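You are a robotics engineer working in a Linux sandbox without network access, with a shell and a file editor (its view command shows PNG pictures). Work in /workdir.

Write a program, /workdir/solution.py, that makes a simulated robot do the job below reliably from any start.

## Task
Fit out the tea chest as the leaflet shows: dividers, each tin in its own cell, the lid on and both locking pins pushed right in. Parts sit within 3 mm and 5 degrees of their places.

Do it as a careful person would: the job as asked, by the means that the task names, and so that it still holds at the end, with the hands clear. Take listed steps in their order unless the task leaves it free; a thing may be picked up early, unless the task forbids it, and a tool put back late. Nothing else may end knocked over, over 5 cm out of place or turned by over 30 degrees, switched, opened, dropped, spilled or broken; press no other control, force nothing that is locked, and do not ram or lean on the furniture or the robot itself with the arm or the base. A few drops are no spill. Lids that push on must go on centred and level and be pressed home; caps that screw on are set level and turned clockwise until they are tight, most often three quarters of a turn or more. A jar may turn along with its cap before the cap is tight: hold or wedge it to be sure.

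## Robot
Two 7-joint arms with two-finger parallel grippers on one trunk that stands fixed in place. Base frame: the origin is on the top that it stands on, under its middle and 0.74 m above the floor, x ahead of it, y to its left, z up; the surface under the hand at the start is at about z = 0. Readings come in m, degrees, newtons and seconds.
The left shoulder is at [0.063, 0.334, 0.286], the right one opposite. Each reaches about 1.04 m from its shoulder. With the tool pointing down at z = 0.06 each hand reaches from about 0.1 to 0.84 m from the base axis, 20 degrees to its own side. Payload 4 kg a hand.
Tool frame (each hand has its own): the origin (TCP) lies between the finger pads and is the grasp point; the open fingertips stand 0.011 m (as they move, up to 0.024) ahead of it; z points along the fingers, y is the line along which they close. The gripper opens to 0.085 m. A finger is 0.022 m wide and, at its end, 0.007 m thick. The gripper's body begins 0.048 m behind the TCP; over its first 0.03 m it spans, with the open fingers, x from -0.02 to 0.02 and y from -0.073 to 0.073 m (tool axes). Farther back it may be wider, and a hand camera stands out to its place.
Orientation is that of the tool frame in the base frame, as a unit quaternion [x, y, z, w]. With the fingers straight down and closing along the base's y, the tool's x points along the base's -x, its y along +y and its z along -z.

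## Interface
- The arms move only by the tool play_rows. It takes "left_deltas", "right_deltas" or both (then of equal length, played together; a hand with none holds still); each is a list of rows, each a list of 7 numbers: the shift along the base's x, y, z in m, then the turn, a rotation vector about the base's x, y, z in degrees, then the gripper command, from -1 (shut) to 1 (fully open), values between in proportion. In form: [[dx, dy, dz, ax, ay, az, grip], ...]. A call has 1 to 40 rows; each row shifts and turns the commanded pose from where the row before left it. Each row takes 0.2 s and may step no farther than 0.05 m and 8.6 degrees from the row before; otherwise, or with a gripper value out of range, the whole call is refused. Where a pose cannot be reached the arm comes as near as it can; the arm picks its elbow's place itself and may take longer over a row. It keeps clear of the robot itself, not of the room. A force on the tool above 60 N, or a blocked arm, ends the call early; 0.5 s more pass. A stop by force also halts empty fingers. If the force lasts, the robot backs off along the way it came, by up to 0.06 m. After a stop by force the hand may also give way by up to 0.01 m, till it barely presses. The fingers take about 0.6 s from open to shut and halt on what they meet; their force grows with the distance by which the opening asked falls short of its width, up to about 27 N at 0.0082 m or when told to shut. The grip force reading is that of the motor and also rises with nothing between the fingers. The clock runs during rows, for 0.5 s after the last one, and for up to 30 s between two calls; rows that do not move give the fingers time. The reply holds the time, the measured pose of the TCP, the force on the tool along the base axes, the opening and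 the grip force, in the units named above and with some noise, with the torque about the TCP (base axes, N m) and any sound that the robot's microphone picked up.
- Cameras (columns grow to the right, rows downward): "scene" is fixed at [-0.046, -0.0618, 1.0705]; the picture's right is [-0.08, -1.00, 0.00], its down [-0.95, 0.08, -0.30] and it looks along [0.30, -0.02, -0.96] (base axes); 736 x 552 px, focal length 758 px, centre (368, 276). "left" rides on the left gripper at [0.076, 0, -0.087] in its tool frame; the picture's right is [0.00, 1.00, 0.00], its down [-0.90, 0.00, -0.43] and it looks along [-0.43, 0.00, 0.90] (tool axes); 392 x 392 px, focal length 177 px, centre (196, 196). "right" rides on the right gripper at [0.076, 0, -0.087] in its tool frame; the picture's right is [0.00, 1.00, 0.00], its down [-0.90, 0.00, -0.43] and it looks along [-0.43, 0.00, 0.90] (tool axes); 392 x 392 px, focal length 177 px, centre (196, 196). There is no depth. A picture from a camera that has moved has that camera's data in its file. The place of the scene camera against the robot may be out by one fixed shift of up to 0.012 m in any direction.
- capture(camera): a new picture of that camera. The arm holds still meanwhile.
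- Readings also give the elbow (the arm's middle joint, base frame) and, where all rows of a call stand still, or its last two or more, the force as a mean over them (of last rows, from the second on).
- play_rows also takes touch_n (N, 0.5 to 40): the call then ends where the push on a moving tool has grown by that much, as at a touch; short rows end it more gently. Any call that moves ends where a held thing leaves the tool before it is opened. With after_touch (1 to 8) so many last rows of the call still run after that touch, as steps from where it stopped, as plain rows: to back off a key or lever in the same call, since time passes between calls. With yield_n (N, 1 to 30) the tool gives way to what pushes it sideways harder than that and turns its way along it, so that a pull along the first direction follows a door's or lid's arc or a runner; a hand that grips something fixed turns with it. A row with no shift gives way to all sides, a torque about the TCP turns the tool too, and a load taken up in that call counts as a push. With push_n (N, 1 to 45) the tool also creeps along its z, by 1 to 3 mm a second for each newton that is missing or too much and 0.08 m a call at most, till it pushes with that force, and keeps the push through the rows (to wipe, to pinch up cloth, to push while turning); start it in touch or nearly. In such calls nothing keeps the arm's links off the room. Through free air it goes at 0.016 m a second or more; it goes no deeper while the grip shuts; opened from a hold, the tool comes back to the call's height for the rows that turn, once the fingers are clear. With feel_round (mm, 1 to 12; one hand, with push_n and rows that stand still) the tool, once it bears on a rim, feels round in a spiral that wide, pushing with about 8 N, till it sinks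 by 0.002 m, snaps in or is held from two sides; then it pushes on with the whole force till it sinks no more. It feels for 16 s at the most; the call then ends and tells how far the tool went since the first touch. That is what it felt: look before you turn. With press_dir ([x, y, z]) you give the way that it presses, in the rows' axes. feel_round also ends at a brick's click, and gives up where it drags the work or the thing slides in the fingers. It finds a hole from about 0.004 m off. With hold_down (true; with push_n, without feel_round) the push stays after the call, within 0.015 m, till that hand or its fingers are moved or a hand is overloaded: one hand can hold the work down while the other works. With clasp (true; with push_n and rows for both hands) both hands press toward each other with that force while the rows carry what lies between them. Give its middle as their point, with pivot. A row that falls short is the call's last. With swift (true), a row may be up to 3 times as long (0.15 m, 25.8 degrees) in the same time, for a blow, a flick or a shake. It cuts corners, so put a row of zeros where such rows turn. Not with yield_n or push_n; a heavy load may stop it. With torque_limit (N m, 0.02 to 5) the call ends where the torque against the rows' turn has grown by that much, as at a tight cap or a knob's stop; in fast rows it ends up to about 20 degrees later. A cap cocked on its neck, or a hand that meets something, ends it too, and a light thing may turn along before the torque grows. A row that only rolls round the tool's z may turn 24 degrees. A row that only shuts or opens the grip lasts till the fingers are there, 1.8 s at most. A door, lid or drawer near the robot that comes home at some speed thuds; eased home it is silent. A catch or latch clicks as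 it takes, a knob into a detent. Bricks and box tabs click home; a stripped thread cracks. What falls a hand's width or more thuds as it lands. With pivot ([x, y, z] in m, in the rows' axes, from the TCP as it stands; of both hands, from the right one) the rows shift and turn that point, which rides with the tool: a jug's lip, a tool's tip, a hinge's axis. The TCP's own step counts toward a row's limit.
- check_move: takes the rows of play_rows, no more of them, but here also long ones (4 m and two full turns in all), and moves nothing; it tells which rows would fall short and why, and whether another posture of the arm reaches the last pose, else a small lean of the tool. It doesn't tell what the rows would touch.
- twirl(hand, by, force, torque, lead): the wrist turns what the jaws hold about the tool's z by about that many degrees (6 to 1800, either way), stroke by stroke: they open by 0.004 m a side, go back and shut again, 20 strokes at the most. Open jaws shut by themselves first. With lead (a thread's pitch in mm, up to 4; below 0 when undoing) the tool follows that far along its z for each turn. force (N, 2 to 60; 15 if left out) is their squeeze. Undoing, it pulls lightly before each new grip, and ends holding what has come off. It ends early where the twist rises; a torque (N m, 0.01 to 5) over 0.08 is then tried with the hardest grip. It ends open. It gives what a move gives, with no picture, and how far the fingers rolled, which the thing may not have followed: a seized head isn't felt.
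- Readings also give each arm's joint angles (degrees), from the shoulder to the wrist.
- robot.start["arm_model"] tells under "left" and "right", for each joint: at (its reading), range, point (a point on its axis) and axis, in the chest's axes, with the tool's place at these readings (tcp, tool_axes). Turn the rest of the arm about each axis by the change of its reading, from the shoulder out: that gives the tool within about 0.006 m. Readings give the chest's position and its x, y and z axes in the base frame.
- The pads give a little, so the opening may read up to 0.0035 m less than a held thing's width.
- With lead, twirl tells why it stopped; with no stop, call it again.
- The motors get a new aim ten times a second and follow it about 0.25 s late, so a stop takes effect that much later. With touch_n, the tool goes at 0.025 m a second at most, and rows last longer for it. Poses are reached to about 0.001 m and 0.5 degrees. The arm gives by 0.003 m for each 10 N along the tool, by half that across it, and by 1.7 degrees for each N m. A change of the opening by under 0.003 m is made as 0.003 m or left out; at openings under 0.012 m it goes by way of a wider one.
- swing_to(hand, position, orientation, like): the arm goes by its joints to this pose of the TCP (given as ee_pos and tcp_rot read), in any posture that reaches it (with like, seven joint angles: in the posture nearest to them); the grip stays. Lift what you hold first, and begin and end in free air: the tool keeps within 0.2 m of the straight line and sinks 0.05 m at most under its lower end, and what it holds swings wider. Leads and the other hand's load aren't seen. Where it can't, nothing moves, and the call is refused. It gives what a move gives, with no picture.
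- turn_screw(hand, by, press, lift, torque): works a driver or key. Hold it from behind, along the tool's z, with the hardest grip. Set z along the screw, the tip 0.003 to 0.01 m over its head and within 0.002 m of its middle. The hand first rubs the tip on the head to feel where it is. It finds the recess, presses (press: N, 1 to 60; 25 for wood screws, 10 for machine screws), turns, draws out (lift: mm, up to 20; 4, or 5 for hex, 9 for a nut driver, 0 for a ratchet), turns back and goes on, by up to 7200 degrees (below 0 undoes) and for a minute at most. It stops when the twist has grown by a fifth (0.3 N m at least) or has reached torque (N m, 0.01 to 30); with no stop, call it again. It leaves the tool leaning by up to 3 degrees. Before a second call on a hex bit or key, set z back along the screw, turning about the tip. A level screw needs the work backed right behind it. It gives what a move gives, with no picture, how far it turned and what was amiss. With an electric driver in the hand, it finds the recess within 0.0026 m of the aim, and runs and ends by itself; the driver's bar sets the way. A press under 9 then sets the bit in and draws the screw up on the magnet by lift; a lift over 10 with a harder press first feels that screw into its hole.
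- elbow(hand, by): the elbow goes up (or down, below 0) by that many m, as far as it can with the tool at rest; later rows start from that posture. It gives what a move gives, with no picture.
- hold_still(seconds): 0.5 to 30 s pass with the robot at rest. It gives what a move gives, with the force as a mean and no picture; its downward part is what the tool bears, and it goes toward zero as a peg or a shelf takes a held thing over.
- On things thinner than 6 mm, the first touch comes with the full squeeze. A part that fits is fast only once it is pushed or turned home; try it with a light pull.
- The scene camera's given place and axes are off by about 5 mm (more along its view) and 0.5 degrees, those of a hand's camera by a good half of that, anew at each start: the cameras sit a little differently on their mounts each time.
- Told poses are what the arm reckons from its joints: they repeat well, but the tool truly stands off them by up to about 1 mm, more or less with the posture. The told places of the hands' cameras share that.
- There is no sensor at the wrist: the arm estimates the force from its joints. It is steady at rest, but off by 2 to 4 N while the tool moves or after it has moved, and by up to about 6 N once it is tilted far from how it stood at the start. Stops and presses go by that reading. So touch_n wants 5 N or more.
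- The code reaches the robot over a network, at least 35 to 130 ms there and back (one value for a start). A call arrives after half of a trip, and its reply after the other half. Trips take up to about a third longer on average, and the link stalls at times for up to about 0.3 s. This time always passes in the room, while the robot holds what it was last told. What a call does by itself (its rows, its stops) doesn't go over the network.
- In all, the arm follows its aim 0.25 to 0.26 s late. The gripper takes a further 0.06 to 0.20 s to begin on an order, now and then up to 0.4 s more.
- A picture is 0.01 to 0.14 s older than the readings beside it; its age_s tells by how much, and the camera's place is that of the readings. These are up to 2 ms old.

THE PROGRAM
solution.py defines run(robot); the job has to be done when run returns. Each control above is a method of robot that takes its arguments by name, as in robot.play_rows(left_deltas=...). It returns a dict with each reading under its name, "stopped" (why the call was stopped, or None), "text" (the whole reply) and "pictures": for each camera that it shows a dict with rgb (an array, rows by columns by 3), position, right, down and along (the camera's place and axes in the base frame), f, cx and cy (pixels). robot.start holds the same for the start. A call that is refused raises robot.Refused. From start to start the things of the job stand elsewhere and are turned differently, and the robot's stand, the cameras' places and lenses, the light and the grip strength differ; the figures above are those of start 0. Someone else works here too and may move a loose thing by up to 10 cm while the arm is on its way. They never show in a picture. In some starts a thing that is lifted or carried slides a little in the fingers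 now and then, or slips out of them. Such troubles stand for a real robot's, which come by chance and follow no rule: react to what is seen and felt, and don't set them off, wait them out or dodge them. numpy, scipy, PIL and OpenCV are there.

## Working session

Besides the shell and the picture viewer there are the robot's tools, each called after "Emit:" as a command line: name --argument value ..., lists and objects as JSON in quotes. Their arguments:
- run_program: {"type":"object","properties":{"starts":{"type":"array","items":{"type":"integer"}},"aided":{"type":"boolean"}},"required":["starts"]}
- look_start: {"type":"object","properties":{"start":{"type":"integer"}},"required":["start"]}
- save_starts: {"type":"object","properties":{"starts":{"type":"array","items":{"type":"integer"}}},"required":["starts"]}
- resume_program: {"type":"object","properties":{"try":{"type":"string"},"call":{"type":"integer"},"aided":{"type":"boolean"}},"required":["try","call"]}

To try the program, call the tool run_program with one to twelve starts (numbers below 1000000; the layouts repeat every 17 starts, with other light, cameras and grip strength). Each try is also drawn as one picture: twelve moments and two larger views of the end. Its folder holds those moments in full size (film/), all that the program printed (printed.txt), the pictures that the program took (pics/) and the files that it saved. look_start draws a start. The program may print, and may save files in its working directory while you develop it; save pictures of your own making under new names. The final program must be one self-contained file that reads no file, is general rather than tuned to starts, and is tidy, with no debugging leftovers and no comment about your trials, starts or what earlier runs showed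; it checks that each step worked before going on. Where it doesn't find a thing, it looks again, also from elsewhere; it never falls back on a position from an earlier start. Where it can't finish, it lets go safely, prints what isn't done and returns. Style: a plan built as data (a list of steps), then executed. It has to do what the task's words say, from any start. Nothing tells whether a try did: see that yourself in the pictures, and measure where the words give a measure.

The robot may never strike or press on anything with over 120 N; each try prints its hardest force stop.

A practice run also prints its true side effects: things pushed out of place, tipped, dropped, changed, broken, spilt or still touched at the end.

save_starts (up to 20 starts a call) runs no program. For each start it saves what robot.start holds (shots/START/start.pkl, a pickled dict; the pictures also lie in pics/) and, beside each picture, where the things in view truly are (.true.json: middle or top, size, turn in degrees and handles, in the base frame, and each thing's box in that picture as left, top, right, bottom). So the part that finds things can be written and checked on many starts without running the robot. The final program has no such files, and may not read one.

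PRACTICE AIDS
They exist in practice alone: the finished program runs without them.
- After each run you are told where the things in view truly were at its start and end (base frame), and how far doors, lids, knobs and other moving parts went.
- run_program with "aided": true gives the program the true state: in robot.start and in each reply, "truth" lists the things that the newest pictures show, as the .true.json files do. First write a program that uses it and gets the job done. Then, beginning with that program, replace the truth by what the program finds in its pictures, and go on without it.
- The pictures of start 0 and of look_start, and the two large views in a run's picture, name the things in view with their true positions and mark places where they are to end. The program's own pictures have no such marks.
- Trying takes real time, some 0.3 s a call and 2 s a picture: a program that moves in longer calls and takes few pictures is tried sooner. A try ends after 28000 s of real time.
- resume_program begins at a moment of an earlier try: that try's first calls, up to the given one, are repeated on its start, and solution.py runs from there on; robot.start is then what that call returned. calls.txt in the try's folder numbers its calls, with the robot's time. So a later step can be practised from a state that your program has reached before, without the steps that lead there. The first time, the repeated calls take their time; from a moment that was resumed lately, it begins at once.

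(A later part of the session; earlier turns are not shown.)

```bash
cd /workdir && cat src/d2_vision.py
```

```text
# ---------------------------------------------------------------- fitting shapes to pictures

Evidence = namedtuple("Evidence", "owner by_part by_camera outline offset strength length")
Found = namedtuple("Found", "T support seen")
LOOSE = np.array([0.02, 0.02, 0.02, 0.3, 0.3, 0.3])
ON_ITS_SIDE = np.array([0.02, 0.02, 0.02, 1e-3, 0.05, 0.3])
IN_ITS_HOLE = np.array([0.01, 4e-4, 2e-4, 1e-3, 0.05, 0.02])
FLAT = np.array([0.02, 0.02, 1e-4, 2e-4, 2e-4, 0.3])
ONE_VIEW = np.array([0.02, 0.02, 0.02, 2e-3, 2e-3, 0.03])
SEARCH = ((14, 400), (11, 120), (8, 50), (6, 24), (4, 12), (3, 8), (2, 8), (1.5, 8))
POLISH = ((4, 8), (3, 8), (2, 8), (1.5, 8), (1.5, 8))
TAPS = np.linspace(-1.5, 1.5, 19)
FAR = 9.0
SWELL = 0.6
SURE = 0.3


def band(values, lo, hi, softness):
    return np.clip(np.minimum(values - lo, hi - values) / softness + 0.5, 0, 1)


def lookup(image, uv, interpolation=cv2.INTER_LINEAR):
    """An image's values at any array of pixel positions."""
    flat = uv.reshape(-1, 2).astype(np.float32)
    padded = np.vstack([flat, np.zeros((1024 - len(flat) % 1024, 2), np.float32)]).reshape(-1, 1024, 2)
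    values = cv2.remap(image, padded, None, interpolation, borderMode=cv2.BORDER_REPLICATE)
    return values.reshape(-1, *image.shape[2:])[:len(flat)].reshape(uv.shape[:-1] + image.shape[2:])


def told_pose(picture):
    axes = np.array([picture[key] for key in ("right", "down", "along")]).T
    return pose(picture["position"], Rotation.from_matrix(axes).as_matrix())


class Camera:
    """A hand camera: how it truly sits against its told place, and its colour cast."""

    def __init__(self, mount):
        self.mount, self.correction = mount, np.eye(4)
        self.greys = []

    def balanced(self, rgb):
        """The picture scaled so that the bare table is about (1, 1, 1)."""
        pixels = cv2.blur(rgb, (3, 3))[::3, ::3].reshape(-1, 3).astype(np.float32)
        brightest = pixels.max(1)
        grey = pixels[(pixels.min(1) > 0.75 * brightest) & (brightest > 80) & (brightest < 250)]
        if len(grey) > len(pixels) / 8 or not self.greys:
            self.greys.append(np.median(grey if len(grey) else pixels, 0))
        return rgb.astype(np.float32) / np.median(self.greys, 0).astype(np.float32)


class View:
    """One picture, with the furniture and the parts of the robot that stood in its way."""

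    def __init__(self, picture, camera, tool, gap, blockers):
        self.told, self.camera, self.tool, self.gap = told_pose(picture), camera, tool, gap
        self.blockers = blockers + moved(tool, finger_boxes(gap))
        self.f, self.centre = picture["f"], np.array([picture["cx"], picture["cy"]]) - 0.5
        self.rgb = camera.balanced(np.asarray(picture["rgb"]))
        self.size = np.array(self.rgb.shape[1::-1])
        self.hsv = cv2.cvtColor(cv2.GaussianBlur(self.rgb, (0, 0), 0.8), cv2.COLOR_RGB2HSV)
        self.slopes, self.backdrop = {}, None

    @property
    def T(self):
        return self.told @ self.camera.correction

    def bearing(self, point):
        """The direction from a point to the camera."""
        return unit(self.T[:3, 3] - point)

    def pixels(self, local):
        return self.f * local[..., :2] / np.maximum(local[..., 2:], 1e-3) + self.centre

    def project(self, points):
        local = apply(inv(self.T), points)
        return self.pixels(local), local[..., 2]

    def likeness(self, colour):
        """How well each pixel suits a colour, from 0 to 1."""
        hue, spread, saturation, value = COLOURS[colour]
        h, s, v = cv2.split(self.hsv)
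        return (band((h - hue + 180) % 360 - 180, -spread, spread, 6) * band(s, *saturation, 0.08)
                * band(v, *value, 0.12))

    def slope(self, blur):
        """The colour gradient's products xx, xy and yy, in units of the picture's grain."""
        if blur not in self.slopes:
            smooth = np.sqrt(self.rgb + 0.05)
            smooth = cv2.GaussianBlur(cv2.medianBlur(smooth, 5) if blur > 1 else smooth, (0, 0), blur)
            gx, gy = (cv2.Sobel(smooth, -1, *order, ksize=1) for order in ((1, 0), (0, 1)))
            products = np.dstack([(gx * gx).sum(2), (gx * gy).sum(2), (gy * gy).sum(2)])
            self.slopes[blur] = products / np.median(products[..., 0] + products[..., 2])
        return self.slopes[blur]

    def draw_depths(self, depths, boxes):
        for box in moved(inv(self.T), boxes):
            half = box.half + box.radius * 0.9
            corners = apply(box.T, CORNERS * half)
            if corners[:, 2].max() < 0.02:
                continue
            uv = self.pixels(corners)
            (u0, v0), (u1, v1) = np.clip([uv.min(0), uv.max(0) + 2], 0, self.size).astype(int)
            u, v = ((np.arange(a, b) - c) / self.f for a, b, c in zip((u0, v0), (u1, v1), self.centre))
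            enter, leave = np.float32(0), np.float32(np.inf)
            for axis, h in zip(box.T[:3, :3].T, half):
                ray = np.add.outer(np.float32(v * axis[1]), np.float32(u * axis[0] + axis[2])) + 1e-12
                a, b = np.float32(axis @ box.T[:3, 3] - h) / ray, np.float32(axis @ box.T[:3, 3] + h) / ray
                enter, leave = np.maximum(enter, np.minimum(a, b)), np.minimum(leave, np.maximum(a, b))
            patch = depths[v0:v1, u0:u1]
            np.minimum(patch, enter, out=patch, where=(leave > enter) & (enter > 0))
        return depths

    def depths(self, boxes):
        """The depth of the nearest known thing at each pixel, with a small margin round each."""
        if self.backdrop is None:
            self.backdrop = self.draw_depths(np.full(self.size[::-1], FAR, np.float32), self.blockers)
            balls = linkage_balls(round(self.gap / MM))
            for (u, v), z, radius in zip(*self.project(apply(self.tool, balls[:, :3])), balls[:, 3]):
                if z > 0.03 and radius < 0.02:
                    cv2.circle(self.backdrop, (int(u), int(v)), int(self.f * radius / z), 0, -1)
        return cv2.erode(self.draw_depths(self.backdrop.copy(), boxes), np.ones((3, 3), np.uint8))

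    def shows(self, uv, depth, depths):
        inside = (depth > 0.02) & (uv > 3).all(-1) & (uv < self.size - 4).all(-1)
        return inside & (lookup(depths, uv, cv2.INTER_NEAREST) > depth - 3 * MM)


class Sight:
    """A view made ready for finding one colour among known things."""

    def __init__(self, view, colour, boxes):
        self.view, self.depths, self.likeness = view, view.depths(boxes), view.likeness(colour)
        self.layers = {}

    def layer(self, blur):
        if blur not in self.layers:
            self.layers[blur] = np.dstack([self.view.slope(blur), cv2.GaussianBlur(self.likeness, (0, 0), blur)])
        return self.layers[blur]

    def evidence(self, shape, poses, reach):
        """For each edge sample in sight, how far off the best picture edge lies within reach pixels."""
        view = self.view
        count = max(70, len(shape.edges.points) * 8 // max(8, len(poses)))
        points, tangents, faces, smooth, lengths = (column[:count] for column in shape.edges)
        relative = inv(view.T) @ poses
        eyes = inv(relative)[:, :3, 3]
        facing = np.einsum("hi,mki->hmk", eyes, faces) > np.einsum("mi,mki->mk", points, faces)
        outline = facing[..., 0] != facing[..., 1]
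        owner, k = np.nonzero(outline | (facing[..., 0] & ~smooth))
        R = relative[owner, :3, :3]
        local = np.einsum("nij,nj->ni", R, points[k]) + relative[owner, :3, 3]
        uv = view.pixels(local)
        ok = view.shows(uv, local[:, 2], self.depths)
        if len(shape.solids) > 1:
            ok &= ~hidden(points[k], eyes[owner], shape.solids)
        owner, k, R, local, uv = owner[ok], k[ok], R[ok], local[ok], uv[ok]

        across = np.cross(tangents[k], unit(eyes[owner] - points[k]))
        length = lengths[k] * np.linalg.norm(across, axis=1) * view.f / local[:, 2] * len(shape.edges.points) / len(points)
        across = unit(across) * np.where(np.einsum("ni,nki->n", across, faces[k]) < 0, -1, 1)[:, None]
        seen_across = np.einsum("nij,nj->ni", R, across)
        normal = unit(seen_across[:, :2])
        gain = view.f / (local[:, 2:] * np.linalg.norm(seen_across[:, :2], axis=1, keepdims=True) + 1e-9)
        return Evidence(owner, gain * np.c_[across, np.cross(points[k], across)],
                        -gain * np.c_[seen_across, np.cross(local, seen_across)], outline[owner, k],
                        *self.best_edge(uv, normal, outline[owner, k], reach), length)

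    def best_edge(self, uv, normal, outline, reach):
        """Searches along each outward normal for an edge with the part's colour on its inner side."""
        span = max(reach, 3)
        taps = (TAPS * span).astype(np.float32)
        layer = self.layer(0.8 if reach < 5 else 1.3 if reach < 10 else 2.0)
        xx, xy, yy, likeness = np.moveaxis(lookup(layer, uv[:, None] + taps[:, None] * normal[:, None]), -1, 0)
        nx, ny = normal.T[:, :, None].astype(np.float32)
        power = (nx * nx * xx + 2 * nx * ny * xy + ny * ny * yy)
        clean = np.maximum(0, 3 * power - 2 * (xx + yy))[:, 3:-3]
        inner, outer = likeness[:, :-6], likeness[:, 6:]
        suits = np.where(outline[:, None], inner * (1 - 0.55 * outer), 0.45 * np.minimum(inner, outer))
        peak = (power[:, 3:-3] >= power[:, 2:-4]) & (power[:, 3:-3] > power[:, 4:-2])
        response = peak * clean / (clean + 6) * (0.12 + 0.88 * suits)
        best = (response * np.exp(-0.5 * (taps[3:-3] / (0.7 * reach)) ** 2)).argmax(1)
        each = np.arange(len(uv))
        a, b, c = (np.sqrt(np.maximum(power[each, best + i], 0)) for i in (2, 3, 4))
        nudge = np.clip(0.5 * (a - c) / np.minimum(a - 2 * b + c, -1e-6), -0.5, 0.5)
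        return taps[best + 3] + nudge * (taps[1] - taps[0]), response[each, best]


def trust(evidence, reach):
    return evidence.length * evidence.strength / (1 + (2.5 * evidence.offset / reach) ** 2) / reach ** 2


def fit(shape, poses, sights, stages=POLISH, freedom=LOOSE):
    """Draws each pose onto the edges in the pictures, and returns the best ones in order.

    A stage is (reach in pixels, poses kept). Freedom tells how far a pose may stray, along and
    about the shape's own axes, or is the matrix of that prior. A seventh unknown is how far
    the lens makes outlines swell.
    """
    poses = np.array(poses).reshape(-1, 4, 4)
    strayed = np.zeros((len(poses), 7))
    prior = block_diag(np.diag(freedom ** -2.0) if freedom.ndim == 1 else freedom, SWELL ** -2)
    for reach, keep in stages:
        found = Evidence(*map(np.concatenate, zip(*[sight.evidence(shape, poses, reach) for sight in sights])))
        total = csr_matrix((np.ones(len(found.owner)), (found.owner, np.arange(len(found.owner)))),
                           (len(poses), len(found.owner)))
        J = np.c_[found.by_part, found.outline]
        weighted = J * trust(found, reach)[:, None]
        normal = (total @ (weighted[:, :, None] * J[:, None, :]).reshape(-1, 49)).reshape(-1, 7, 7) + prior
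        step = np.linalg.solve(normal, (total @ (weighted * found.offset[:, None]) - strayed @ prior)[..., None])[..., 0]
        left = found.offset - np.einsum("ni,ni->n", J, step[found.owner])
        seen = total @ found.length
        support = total @ (found.length * found.strength * np.exp(-0.5 * (left / (0.3 * reach + 0.3)) ** 2))
        support = support / (seen + 0.15 * seen.max() + 1e-9) * 1.15
        order = np.argsort(-support)[:keep]
        step[:, 6] = 0
        poses, strayed = (poses @ twist(step[:, :6]))[order], (strayed + step)[order]
    return [Found(*values) for values in zip(poses, support[order], seen[order])]


def weight(found):
    """The length of edge that speaks for a fit, less what would be matched by chance."""
    return (found.support - 0.15) * found.seen


def scattered(T, step, heights=(0,)):
    """Poses all round one. Parallel edges close together can hold a single fit in the wrong place."""
    shifts = step * np.array(list(product((0, -1, 1, -2, 2), (0, -1, 1, -2, 2), heights)))
    return pose(shifts) @ T


def calibrate(camera, shape, T, sights):
    """Corrects a camera's mount from views all round a level shape. Returns the shape's pose and the mean support.

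    The shape is first fitted to each view alone, and the pose and mount then made to agree with those fits.
    """
    def seen(poses, reach):
        return [sight.evidence(shape, own[None], reach) for sight, own in zip(sights, poses)]

    def solve(J, offsets, weights):
        step = np.linalg.solve(J.T * weights @ J + prior, J.T * weights @ offsets - prior @ strayed)
        return step, offsets - J @ step

    prior = np.diag(np.r_[FLAT, 0.003, 0.003, 0.007, [0.006] * 3] ** -2.0)
    strayed = np.r_[np.zeros(6), untwist(camera.correction)]
    alone = [fit(shape, scattered(T, 4 * MM, (0, -2, 2)), [sight], SEARCH[2:], ONE_VIEW)[0].T for sight in sights]
    for reach in (None, 3, 2, 2, 1.5, 1.5):
        poses = [T] * len(sights) if reach else alone
        each = seen(poses, reach or 2)
        found = Evidence(*map(np.concatenate, zip(*each)))
        J = np.c_[found.by_part, found.by_camera]
        offsets = found.offset - np.concatenate([e.by_part @ untwist(inv(own) @ T) for e, own in zip(each, poses)])
        weights = trust(found, reach or 2)
        step, left = solve(J, offsets, weights)
        for scale in () if reach else (4, 3, 2, 1, 1):
            step, left = solve(J, offsets, weights / (1 + (left / scale) ** 2))
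        strayed += step
        T, camera.correction = T @ twist(step[:6]), camera.correction @ twist(step[6:])
    return T, found.length * found.strength @ np.exp(-0.5 * (left / 0.75) ** 2) / found.length.sum()


def votes(sights, maps, points, radius):
    """How much each point looks like the middle of a patch of that radius in all of the maps."""
    total, count = np.zeros(len(points)), np.zeros(len(points))
    for sight, image in zip(sights, maps):
        view, table = sight.view, cv2.integral(image)
        uv, depth = view.project(points)
        ok = view.shows(uv, depth - radius, sight.depths)
        means = []
        for scale in (1, 3):
            half = (scale * radius * view.f / depth[ok])[:, None]
            (u0, v0), (u1, v1) = (np.clip(uv[ok] + 1 + s * half + (s > 0), 0, view.size).astype(int).T for s in (-1, 1))
            means.append((table[v1, u1] - table[v0, u1] - table[v1, u0] + table[v0, u0]) / ((u1 - u0) * (v1 - v0)))
        weight = np.minimum(1, 0.3 / depth[ok]) ** 2
        total[ok] += weight * np.sqrt(np.maximum(0, means[0] - 0.8 * means[1]))
        count[ok] += weight
    return total / (count + 0.4)


def dark_print(sight):
    """Where dark print stands on a pale ground: all that tells a white thing from the table."""
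    grey = cv2.GaussianBlur(sight.view.rgb.mean(2), (0, 0), 0.7)
    ground = cv2.morphologyEx(grey, cv2.MORPH_CLOSE, np.ones((9, 9)))
    pale = cv2.erode(cv2.morphologyEx(sight.likeness, cv2.MORPH_CLOSE, np.ones((3, 3))), np.ones((7, 7)))
    dark = cv2.morphologyEx(cv2.blur(1 - grey / (ground + 0.02), (3, 3)), cv2.MORPH_OPEN, np.ones((3, 3)))
    unexplained = cv2.erode(sight.depths, np.ones((9, 9))) >= FAR
    return unexplained * pale * np.clip(14 * dark - 0.5, 0, 1)


def lettering(T, sights):
    """How much more print shows where a tin at this pose has print than where it is plain."""
    means = []
    for patches in (TIN_PRINTED, TIN_PLAIN):
        points, normals = apply(T, patches[:, :3]), patches[:, 3:] @ T[:3, :3].T
        total, count = 0.0, 3.0
        for sight in sights:
            uv, depth = sight.view.project(points)
            facing = np.einsum("ni,ni->n", normals, sight.view.bearing(points))
            weight = sight.view.shows(uv, depth, sight.depths) * np.clip(facing - 0.25, 0, 1) * (0.2 / depth) ** 2
            xx, _, yy = lookup(sight.view.slope(0.8), uv).T
            total, count = total + weight @ ((xx + yy) / (xx + yy + 12)), count + weight.sum()
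        means.append(total / count)
    return means[0] - means[1]


def notches(slots, T, sights):
    """How much less wood shows in a divider's slots than where they would be if it lay the other way up."""
    total, count = 0.0, 0.3
    for sight in sights:
        uv, depth = sight.view.project(apply(T, np.array([slots, slots * (1, 1, -1)])))
        facing = abs(T[:3, 1] @ sight.view.bearing(T[:3, 3]))
        weight = sight.view.shows(uv, depth, sight.depths).all(0) * facing * (0.2 / depth[0]) ** 2
        gap, wood = lookup(sight.likeness, uv)
        total, count = total + weight @ (wood - gap), count + weight.sum()
    return total / count


def peaks(points, scores, spacing, count):
    chosen, scores = [], scores.copy()
    while len(chosen) < count and scores.max() > 0.08:
        chosen.append(points[scores.argmax()])
        scores[np.linalg.norm((points - chosen[-1])[:, :2], axis=1) < spacing] = 0
    return chosen


def guesses(shape, point, ground):
    """Poses of a shape lying in any way with its middle over a point, and level all round it."""
    poses = pose(R=[turn(EZ, yaw) for yaw in range(0, 180, 18)])[:, None] @ shape.rests
    poses[..., :2, 3] += point[:2] - apply(poses, shape.middle)[..., :2]
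    ring = pose(np.array([turn(EZ, angle) @ EX * min(0.7 * shape.girth, 0.025) for angle in range(0, 360, 60)]))
    return raised(np.vstack([*poses, *(ring[:, None] @ poses[:, 0])]), ground + 5 * MM)


def settled(shape, T, slack):
    """The pose set square if it lies on a face to within slack degrees, and lifted out of the table."""
    up = T[2, :3]
    face = np.eye(3)[np.abs(up).argmax()] * np.sign(up[np.abs(up).argmax()])
    if up @ face > np.cos(np.radians(slack)):
        T = T @ pose(shape.middle) @ twist([0, 0, 0, *np.cross(face, up)]) @ pose(-shape.middle)
    return raised(T, max(0, -lowest(T, shape.hull)))


def filled(shape, T, sights):
    """The share of a pose's inside that shows the colour sought."""
    box = shape.solids[0]
    points = apply(T @ box.T, np.random.default_rng(0).uniform(-0.95, 0.95, (150, 3)) * box.half)
    shares = []
    for sight in sights:
        uv, depth = sight.view.project(points)
        shares.append(lookup(sight.likeness, uv[sight.view.shows(uv, depth, sight.depths)]))
    shares = np.concatenate(shares)
    return shares.sum() / (len(shares) + 10)


def shown_share(points, sights):
    """How much each point shows the colour sought, over the views in which nothing hides it."""
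    total, count = 0.0, 1e-6
    for sight in sights:
        uv, depth = sight.view.project(points)
        shown = sight.view.shows(uv, depth, sight.depths)
        total, count = total + shown * lookup(sight.likeness, uv), count + shown
    return total / count


def colour_share(colour, points, normal, views):
    """The share of some points on a flat face that shows a colour, over the views that face it."""
    shares = [lookup(view.likeness(colour), view.project(points)[0]).mean()
              for view in views if view.bearing(points[0]) @ normal > 0.3]
    return np.mean(shares) if shares else 0.0
```

```bash
cd /workdir && cat src/f_arm.py src/g_parts.py
```

```text
# ---------------------------------------------------------------- moving one arm

SWIVELS = np.array([0.0, 15, -15, 30, -30, 48, -48])
JOINT_WEIGHTS = np.array([1.0, 1.0, 0.7, 0.7, 0.4, 0.4, 0.25])
PARKED = np.array([0.0, -12, 0, 50, 0, 62, 0])
CLUTTER_TOP, CRUISE = 0.09, 0.106
LINK_RADII = np.array([0.05, 0.05, 0.05, 0.07, 0.048, 0.045, 0.045, 0.062])


class Slipped(Setback):
    """The held part has left the fingers."""


class Arm:
    """One arm: its readings, its plain moves and its routes past the obstacles."""

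    def __init__(self, robot, name, readings):
        self.robot, self.name, self.readings = robot, name, readings
        self.chain = Chain(robot.start["arm_model"][name], np.array(robot.start["chest position"]))
        self.side = np.sign(self.chain.shoulder[1])
        self.aim, self.opening = self.T, FULL_GAP
        self.load, self.least_gap = None, 0.0
        self.trail = [self.q]
        shoulder = self.chain.shoulder
        self.column = [capsule(shoulder * (1, 1, 0), shoulder, 0.05), capsule(shoulder - 0.03 * EZ, shoulder, 0.07)]

    def read(self, key):
        return np.array(self.readings[f"{self.name}_{key}"], float)

    @property
    def q(self):
        return self.read("joint angles")

    @property
    def T(self):
        return pose(self.read("ee_pos"), Rotation.from_quat(self.read("tcp_rot")).as_matrix())

    @property
    def gap(self):
        return float(self.read("finger_gap"))

    @property
    def parked(self):
        return np.r_[(PARKED * self.chain.signs)[:6], self.q[6]]

    def links(self, q):
        points = self.chain.forward(q)[1]
        return self.column + [capsule(points[1], points[3], 0.06), capsule(points[3], points[5], 0.055)]

    def body(self, q, gap=FULL_GAP):
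        """The whole arm in a posture, as an obstacle for the other one."""
        return self.links(q) + moved(self.chain.forward(q)[0], PALM + finger_boxes(gap))

    def balls(self):
        """The hand with what it holds, in the tool frame."""
        balls = hand_balls(self.gap)
        return balls if self.load is None else np.vstack([balls, self.load])

    # ---- plain moves

    def call(self, control, **arguments):
        reply = getattr(self.robot, control)(**arguments)
        self.readings.update({key: value for key, value in reply.items() if key.startswith(HANDS)})
        self.aim, stopped = self.T, reply["stopped"]
        if self.load is not None and (self.gap < self.least_gap or "left the tool" in (stopped or "")):
            self.load = None
            raise Slipped("it slipped out of the fingers")
        return stopped

    def rows(self, shift, rotation, step, sway):
        count = int(max(2, np.ceil(np.linalg.norm(shift) / step), np.ceil(np.linalg.norm(rotation) / 5)))
        k = np.arange(count + 1)[:, None]
        path = k / count * shift
        if sway:
            round_line = np.c_[np.cos(k * np.pi / 4), np.sin(k * np.pi / 4)] @ aimed(shift)[:, :2].T
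            path += sway * np.minimum(1, np.minimum(k, count - k) / 3) * round_line
        rest = [*(np.array(rotation) / count), 2 * self.opening / FULL_GAP - 1]
        return [[float(value) for value in (*row, *rest)] for row in np.diff(path, axis=0)]

    def shift(self, shift, rotation=(0, 0, 0), step=0.02, sway=0.0, **guards):
        """A move by so much, straight or swaying round its line. Returns why it was stopped, if it was.

        The tool comes to rest a little off its aim each time, so the aim is reckoned over several moves.
        """
        turned = Rotation.from_rotvec(rotation, degrees=True).as_matrix() @ self.aim[:3, :3]
        expected, rows = pose(self.aim[:3, 3] + shift, turned), self.rows(shift, rotation, step, sway)
        for i in range(0, len(rows), 40):
            stopped = self.call("play_rows", **{f"{self.name}_deltas": rows[i:i + 40]}, **guards)
            if stopped:
                return stopped
        length, angle = apart(expected, self.T)
        if length < 1.5 * MM and angle < 1:
            self.aim = expected @ twist(0.45 * untwist(inv(expected) @ self.T))
        return None

    def move(self, T, **guards):
        rotation = Rotation.from_matrix(T[:3, :3] @ self.aim[:3, :3].T).as_rotvec(degrees=True)
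        return self.shift(T[:3, 3] - self.aim[:3, 3], rotation, **guards)

    def go(self, T, **guards):
        """A straight move through what should be free air, repeated until the tool is there."""
        for _ in range(3):
            if self.move(T, **guards):
                raise Setback(f"the {self.name} hand met something")
            length, angle = apart(self.aim, T)
            if length < 0.45 * MM and angle < 0.25:
                return
        if length > 2 * MM or angle > 1.5:
            raise Setback(f"the {self.name} hand fell short of its aim")

    def rise(self):
        """Lifts the hand straight up until it is over everything on the table."""
        height = CRUISE - lowest(self.T, self.balls())
        if height > 2 * MM:
            self.shift(height * EZ)

    def set_gap(self, gap):
        self.opening = float(np.clip(gap, 0, FULL_GAP))
        self.shift(np.zeros(3))

    def swing(self, q, splits=2):
        """Goes to a posture by the joints, in halves if the way is long or refused. False if that fails too."""
        T, halfway = self.chain.forward(q)[0], (self.q + q) / 2
        if np.abs(q - self.q)[:6].max() > 65:
            return self.swing(halfway, splits) and self.swing(q, splits)
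        try:
            stopped = self.call("swing_to", hand=self.name, position=T[:3, 3].tolist(),
                                orientation=Rotation.from_matrix(T[:3, :3]).as_quat().tolist(), like=q.tolist())
        except self.robot.Refused:
            return splits > 0 and self.swing(halfway, splits - 1) and self.swing(q, splits - 1)
        if stopped:
            raise Setback(f"the {self.name} arm was stopped on its way")
        self.trail = self.trail[-9:] + [self.q]
        return np.abs(q - self.q).max() < 30

    # ---- postures and routes

    def link_room(self, q, walls):
        """The clearance of the upper arm and the forearm."""
        points = self.chain.forward(q)[1]
        shoulder, elbow, wrist = (points[..., j, None, :] for j in (1, 3, 5))
        t = np.array([0.25, 0.5, 0.75, 1.0])[:, None]
        fore = elbow + t * (wrist - elbow)
        centres = np.concatenate([shoulder + t * (elbow - shoulder), fore], -2)
        return np.minimum(clearance(centres, LINK_RADII, walls), clearance(fore, LINK_RADII[4:], self.column))

    def postures(self, tracks, walls):
        """For each track of poses, the best posture at its first pose and how awkward the track is.

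        The elbow keeps its swivel along a track. A track that cannot be followed costs infinity.
        """
        tracks = np.asarray(tracks)
        q = self.chain.postures(tracks, SWIVELS)
        span = np.linalg.norm(tracks[..., :3, 3] - self.chain.hand * tracks[..., :3, 2] - self.chain.shoulder, axis=-1)
        slack = self.chain.slack(q).min(1)
        fit = (slack > 4) & (np.abs(q[..., 2]) < 125).all(1) & (np.abs(np.diff(q, axis=1)) < 70).all((1, 3))
        stretch = self.chain.upper + self.chain.fore - span.max(1)[:, None]
        fit &= stretch > 0.012
        room = np.zeros(fit.shape)
        if fit.any():
            room[fit] = self.link_room(np.swapaxes(q, 1, 2)[fit], walls).min(1)
        wrist_slack = 175 - np.abs(q[..., 6]).max(1)
        cost = (np.maximum(0, 16 - slack) / 12 + np.maximum(0, 30 - wrist_slack) / 30 + (0.04 - room) * 30
                + np.tile(np.abs(SWIVELS), 2) / 60 + np.abs(q[:, 0, :, 2]) / 150
                + np.maximum(0, 15 - q[..., 5].min(1)) / 20 + np.maximum(0, 0.03 - stretch) * 60)
        cost = np.where(fit & (room > 0.012), cost, np.inf)
        best, each = cost.argmin(1), np.arange(len(tracks))
        return q[each, 0, best], cost[each, best]

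    def effort(self, q, start=None):
        return np.linalg.norm((q - (self.q if start is None else start)) * JOINT_WEIGHTS, axis=-1) / 100

    def room(self, q, walls, things):
        """The clearance of the whole arm in each of some postures."""
        hand = room_for(self.chain.forward(q)[0], self.balls(), walls + things + self.column, 0.025)
        return np.minimum(hand, self.link_room(q, walls))

    def waypoints(self, ends):
        """Postures by way of which one end may be reached from the other."""
        T = self.chain.forward(ends)[0]
        inward = unit((self.chain.shoulder + (0.35, -0.1 * self.side, 0) - T[:, :3, 3]) * (1, 1, 0))
        postures = []
        for height, pull in ((0.03, 0), (0.07, 0.02), (0.12, 0.06), (0.2, 0.12)):
            high = self.chain.settle(ends, pose(height * EZ + pull * inward) @ T, 8)[0]
            middle = high.mean(0)
            postures += [*high, self.chain.settle(middle, raised(self.chain.forward(middle)[0], height), 8)[0]]
        for (lean, bend), swing in product(((10, 90), (-15, 115), (-12, 50)), (0, 0.5, 1)):
            ready = np.array([0, lean, 0, bend, 0, 80, 0]) * self.chain.signs
            postures += [np.r_[swing * end[0], ready[1:6], end[6]] for end in ends]
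        chance = np.random.default_rng(0)
        between = ends[0] + chance.uniform(size=(40, 1)) * (ends[1] - ends[0])
        postures = np.vstack([postures, between + chance.normal(0, 22, between.shape)])
        return postures[self.chain.slack(postures) > 2]

    def route(self, goal, walls, things):
        """The shortest chain of postures that leads to the goal with room to spare, or None."""
        ends = np.array([self.q, goal])
        vias = self.waypoints(ends)
        stops = np.vstack([ends, vias[self.room(vias, walls, things) > 0.018]])
        needs = np.minimum(0.012, self.room(stops, walls, things) - 2 * MM)
        lengths, clear = self.effort(stops[:, None], stops) + 0.15, set()
        for _ in range(150):
            onward, path = dijkstra(lengths, indices=1, return_predecessors=True)[1], [0]
            if onward[0] < 0:
                break
            while path[-1] != 1:
                path.append(onward[path[-1]])
            for a, b in sorted(set(zip(path, path[1:])) - clear):
                count = 3 + int(np.abs((stops[b] - stops[a]) * np.maximum(JOINT_WEIGHTS, 0.5)).max() / 2)
                if self.room(np.linspace(stops[a], stops[b], count), walls, things).min() < needs[[a, b]].min():
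                    lengths[a, b] = lengths[b, a] = np.inf
                    break
                clear.add((a, b))
            else:
                return stops[path[1:]]
        return None

    def travel(self, goal, walls, things):
        """Swings to a posture. False where there is no route or the robot refuses it."""
        stops = self.route(goal, walls, things)
        return stops is not None and all(self.swing(q) for q in stops)


# ---------------------------------------------------------------- the parts and the plan

class Grip(NamedTuple):
    T: np.ndarray  # the tool in the part's frame
    width: float
    cost: float
    by_feel: bool  # the fingertips first feel for what the part lies on
    give: float  # how much less than the width the shut fingers may read


def pinches(tip, closing, approach, width, cost=0.0, by_feel=False, give=3.6):
    """The tool, either way round, with the ends of its pads on both sides of a point. All in mm."""
    place = np.multiply(tip, MM) - approach * fingertip(width * MM)
    return [Grip(pose(place, np.array([np.cross(y, approach), y, approach]).T), width * MM, cost, by_feel, give * MM)
            for y in (closing, -closing)]


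def leaning(closing, angle):
    return turn(closing, angle) @ -EZ


def end_grips(x):
    """Grips that leave a divider's middle free: across its edges from either side, and by its faces."""
    across = [pinches(((x + off) * end, 1.3 * side, 0), EZ, side * EY, 40, abs(off) / 20, True, 1.2)
              for off, end, side in product((0, 14, -10), (1, -1), (1, -1))]
    faces = [pinches((x * end, 0, z), EY, leaning(EY, angle), 4.6, 0.5) for end in (1, -1)
             for z, angles in ((6, range(-60, 61, 30)), (-6, (120, 150, -150, -120))) for angle in angles]
    return [grip for pair in across + faces for grip in pair]


TIN_GRIPS = [grip for closing, width in ((EX, 47), (EY, 37)) for angle in range(-180, 180, 15)
             for height, cost in ((21.5, 0.5), (17.5, 0), (6, 0), (-6, 0), (-17.5, 0.2))
             if abs(angle) < 35 and height > 10 or abs(angle) > 20 and height < 20
             for grip in pinches((0, 0, height), closing, leaning(closing, angle), width, cost)]
TIN_GRIPS += [grip for approach in (turn(EZ, angle) @ EX for angle in range(0, 360, 15))
              for grip in pinches(0 * approach, EZ, approach, 63, 0.5)]
DIVIDER_GRIPS = [grip for angle in range(-45, 46, 15) for height, cost in ((4, 0), (9, 0.5))
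                 for grip in pinches((0, 0, height), EY, leaning(EY, angle), 4.6, cost)]
LID_GRIPS = [grip for closing in (turn(EZ, yaw) @ EY for yaw in range(0, 180, 30)) for angle in (0, 15, -15)
             for grip in pinches((0, 0, 54), closing, leaning(closing, angle), 26, abs(angle) / 15)]
PIN_GRIPS = [grip._replace(cost=angle / 10 + 3 * (grip.T[0, 0] < 0)) for angle in (0, 10)
             for grip in pinches((13.5, 0, -2.5), EY, leaning(EY, angle), 12, by_feel=True, give=1.0)]


class Kind(NamedTuple):
    """How one kind of part is found and fitted. Directions and poses are in its own frame."""
    shape: Shape
    heights: tuple  # at which its middle is sought
    lookalikes: np.ndarray  # poses that a first fit may have mistaken for the right one
    freedom: np.ndarray = LOOSE
    seated_freedom: np.ndarray = LOOSE
    slack: float = 4  # a smaller tilt than this is taken for none
    face: np.ndarray = 0 * EY  # the normal of a face that should not be seen edge-on
    way_up: Callable = None  # from a pose and sights; below zero if the part lies the other way up
    rival: Shape = None  # another part of the same colour
    holder: list = []  # the rack or cradle that it comes in
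    racked_height: float = 0.0  # at which it is taken to stand upright unless the pictures clearly speak against it
    grips: list = []
    passing_grips: list = []  # from which the other hand can take it over
    openings: tuple = (18 * MM, 9 * MM)  # how much wider than the part the fingers come to it
    blind_strokes: int = 0  # how many are tried before the other camera measures the part in the fingers
    way_out: np.ndarray = EZ
    stroke: float = 0.06  # from outside its place to home
    mouth: tuple = (0.05, 0.036)  # how far short of home it may catch, in stages
    sways: tuple = (0, 0, 0.8 * MM, 1.2 * MM, 1.6 * MM)  # through that stretch, stroke by stroke
    inside: float = 0.013  # this near to home it cannot have caught on the way in
    firm: float = 16  # newtons that press it home
    push_point: tuple = (0, 0, 0)  # for the shut fingertips, in mm


QUARTER_TURNS = pose(R=[LEVEL, turn(EZ, 90)])
THE_CHEST = Kind(CHEST, (0.035,), QUARTER_TURNS, FLAT)
LONG = Kind(LONG_DIVIDER, (0.006, 0.022, 0.04), pose(np.outer(np.arange(-70, 71, 10) * MM, EX)), slack=1.5, face=EY,
            way_up=lambda T, sights: notches(LONG_SLOTS, T, sights) + 0.25 * T[2, 2], rival=SHORT_DIVIDER,
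            holder=[block((44 * end, -23, -29), (56 * end, 23, -8)) for end in (1, -1)],
            racked_height=0.029, grips=DIVIDER_GRIPS, passing_grips=end_grips(55), push_point=(0, 0, 20))
SHORT = LONG._replace(shape=SHORT_DIVIDER, rival=LONG_DIVIDER, passing_grips=end_grips(52),
                      way_up=lambda T, sights: notches(SHORT_SLOTS, T, sights) + 0.25 * T[2, 2])
TEA_TIN = Kind(TIN, (0.025, 0.044, 0.062, 0.071), QUARTER_TURNS,
               way_up=lambda T, sights: lettering(T, sights) + 0.1 * T[2, 2], grips=TIN_GRIPS, blind_strokes=1,
               push_point=(0, 0, TIN_HALF[2]))
THE_LID = Kind(LID, (0.04,), QUARTER_TURNS, slack=2, grips=LID_GRIPS, openings=(26 * MM,), stroke=0.04,
               mouth=(0.02, 0.01), inside=0.006, push_point=(0, 0, KNOB_TOP))
LOCKING_PIN = Kind(PIN, (0.006, 0.018), pose([0 * EX, PIN_HEAD * MM * EX], [LEVEL, HALF_TURN]), ON_ITS_SIDE,
                   IN_ITS_HOLE, 14, holder=[block((2, -12, -19), (13, 12, -7))], grips=PIN_GRIPS, openings=(7 * MM,),
                   blind_strokes=3, way_out=EX, stroke=0.018, mouth=(13.5 * MM, 7.5 * MM, 1.5 * MM),
                   sways=(0.8 * MM, 1.2 * MM, 1.6 * MM), inside=3.5 * MM, firm=10, push_point=(PIN_HEAD + 11, 0, -7))

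Step = namedtuple("Step", "name kind colour place")


def in_chest(x, y, z, yaw):
    """A pose in the chest's frame, from mm: x runs from the brass plate to the back, y to the left."""
    return pose(np.multiply((x, y, z), MM), turn(EZ, yaw))


def tin_step(colour, x, y):
    return Step(f"{colour} tin", TEA_TIN, colour, in_chest(x, y, CHEST_FLOOR + TIN_HALF[2], 90))


# In the leaflet's order. The outer tins of a row go in first, which leaves room for the fingers.
PLAN = [
    Step("back long divider", LONG, "maple", in_chest(22.5, 0, CHEST_FLOOR + 20, 90)),
    Step("front long divider", LONG, "maple", in_chest(-22.5, 0, CHEST_FLOOR + 20, 90)),
    Step("left short divider", SHORT, "maple", in_chest(0, 27.5, CHEST_FLOOR + 20, 0)),
    Step("right short divider", SHORT, "maple", in_chest(0, -27.5, CHEST_FLOOR + 20, 0)),
    tin_step("red", 45, 55), tin_step("yellow", 45, -55), tin_step("blue", 45, 0),
    tin_step("green", 0, 55), tin_step("orange", 0, -55), tin_step("black", 0, 0),
    tin_step("purple", -45, 55), tin_step("pink", -45, -55), tin_step("white", -45, 0),
    Step("lid", THE_LID, "walnut", in_chest(0, 0, LID_SEAT, 0)),
    Step("left pin", LOCKING_PIN, "ivory", in_chest(0, LID_HALF[1], LID_SEAT + HOLE_HEIGHT, 90)),
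    Step("right pin", LOCKING_PIN, "ivory", in_chest(0, -LID_HALF[1], LID_SEAT + HOLE_HEIGHT, -90)),
]
# The pins fit loosely, so work on one may shake the other out.
LOOK_AGAIN = ["left pin", "right pin"]


class Part:
    """A thing of the job and where it is believed to be: on the table, in a hand or in the chest."""

    def __init__(self, step):
        self.name, self.kind, self.colour, self.place = step
        self.shape = self.kind.shape
        self.carrier, self.local = None, None
        self.decoys = []  # places at which it was sought in vain

    @property
    def T(self):
        return self.local if self.carrier is None else self.carrier.T @ self.local

    @property
    def middle(self):
        return apply(self.T, self.shape.middle)

    @property
    def boxes(self):
        return [] if self.local is None else moved(self.T, self.shape.solids)

    def believe(self, T, carrier=None):
        self.carrier, self.local = carrier, T if carrier is None else inv(carrier.T) @ T
```

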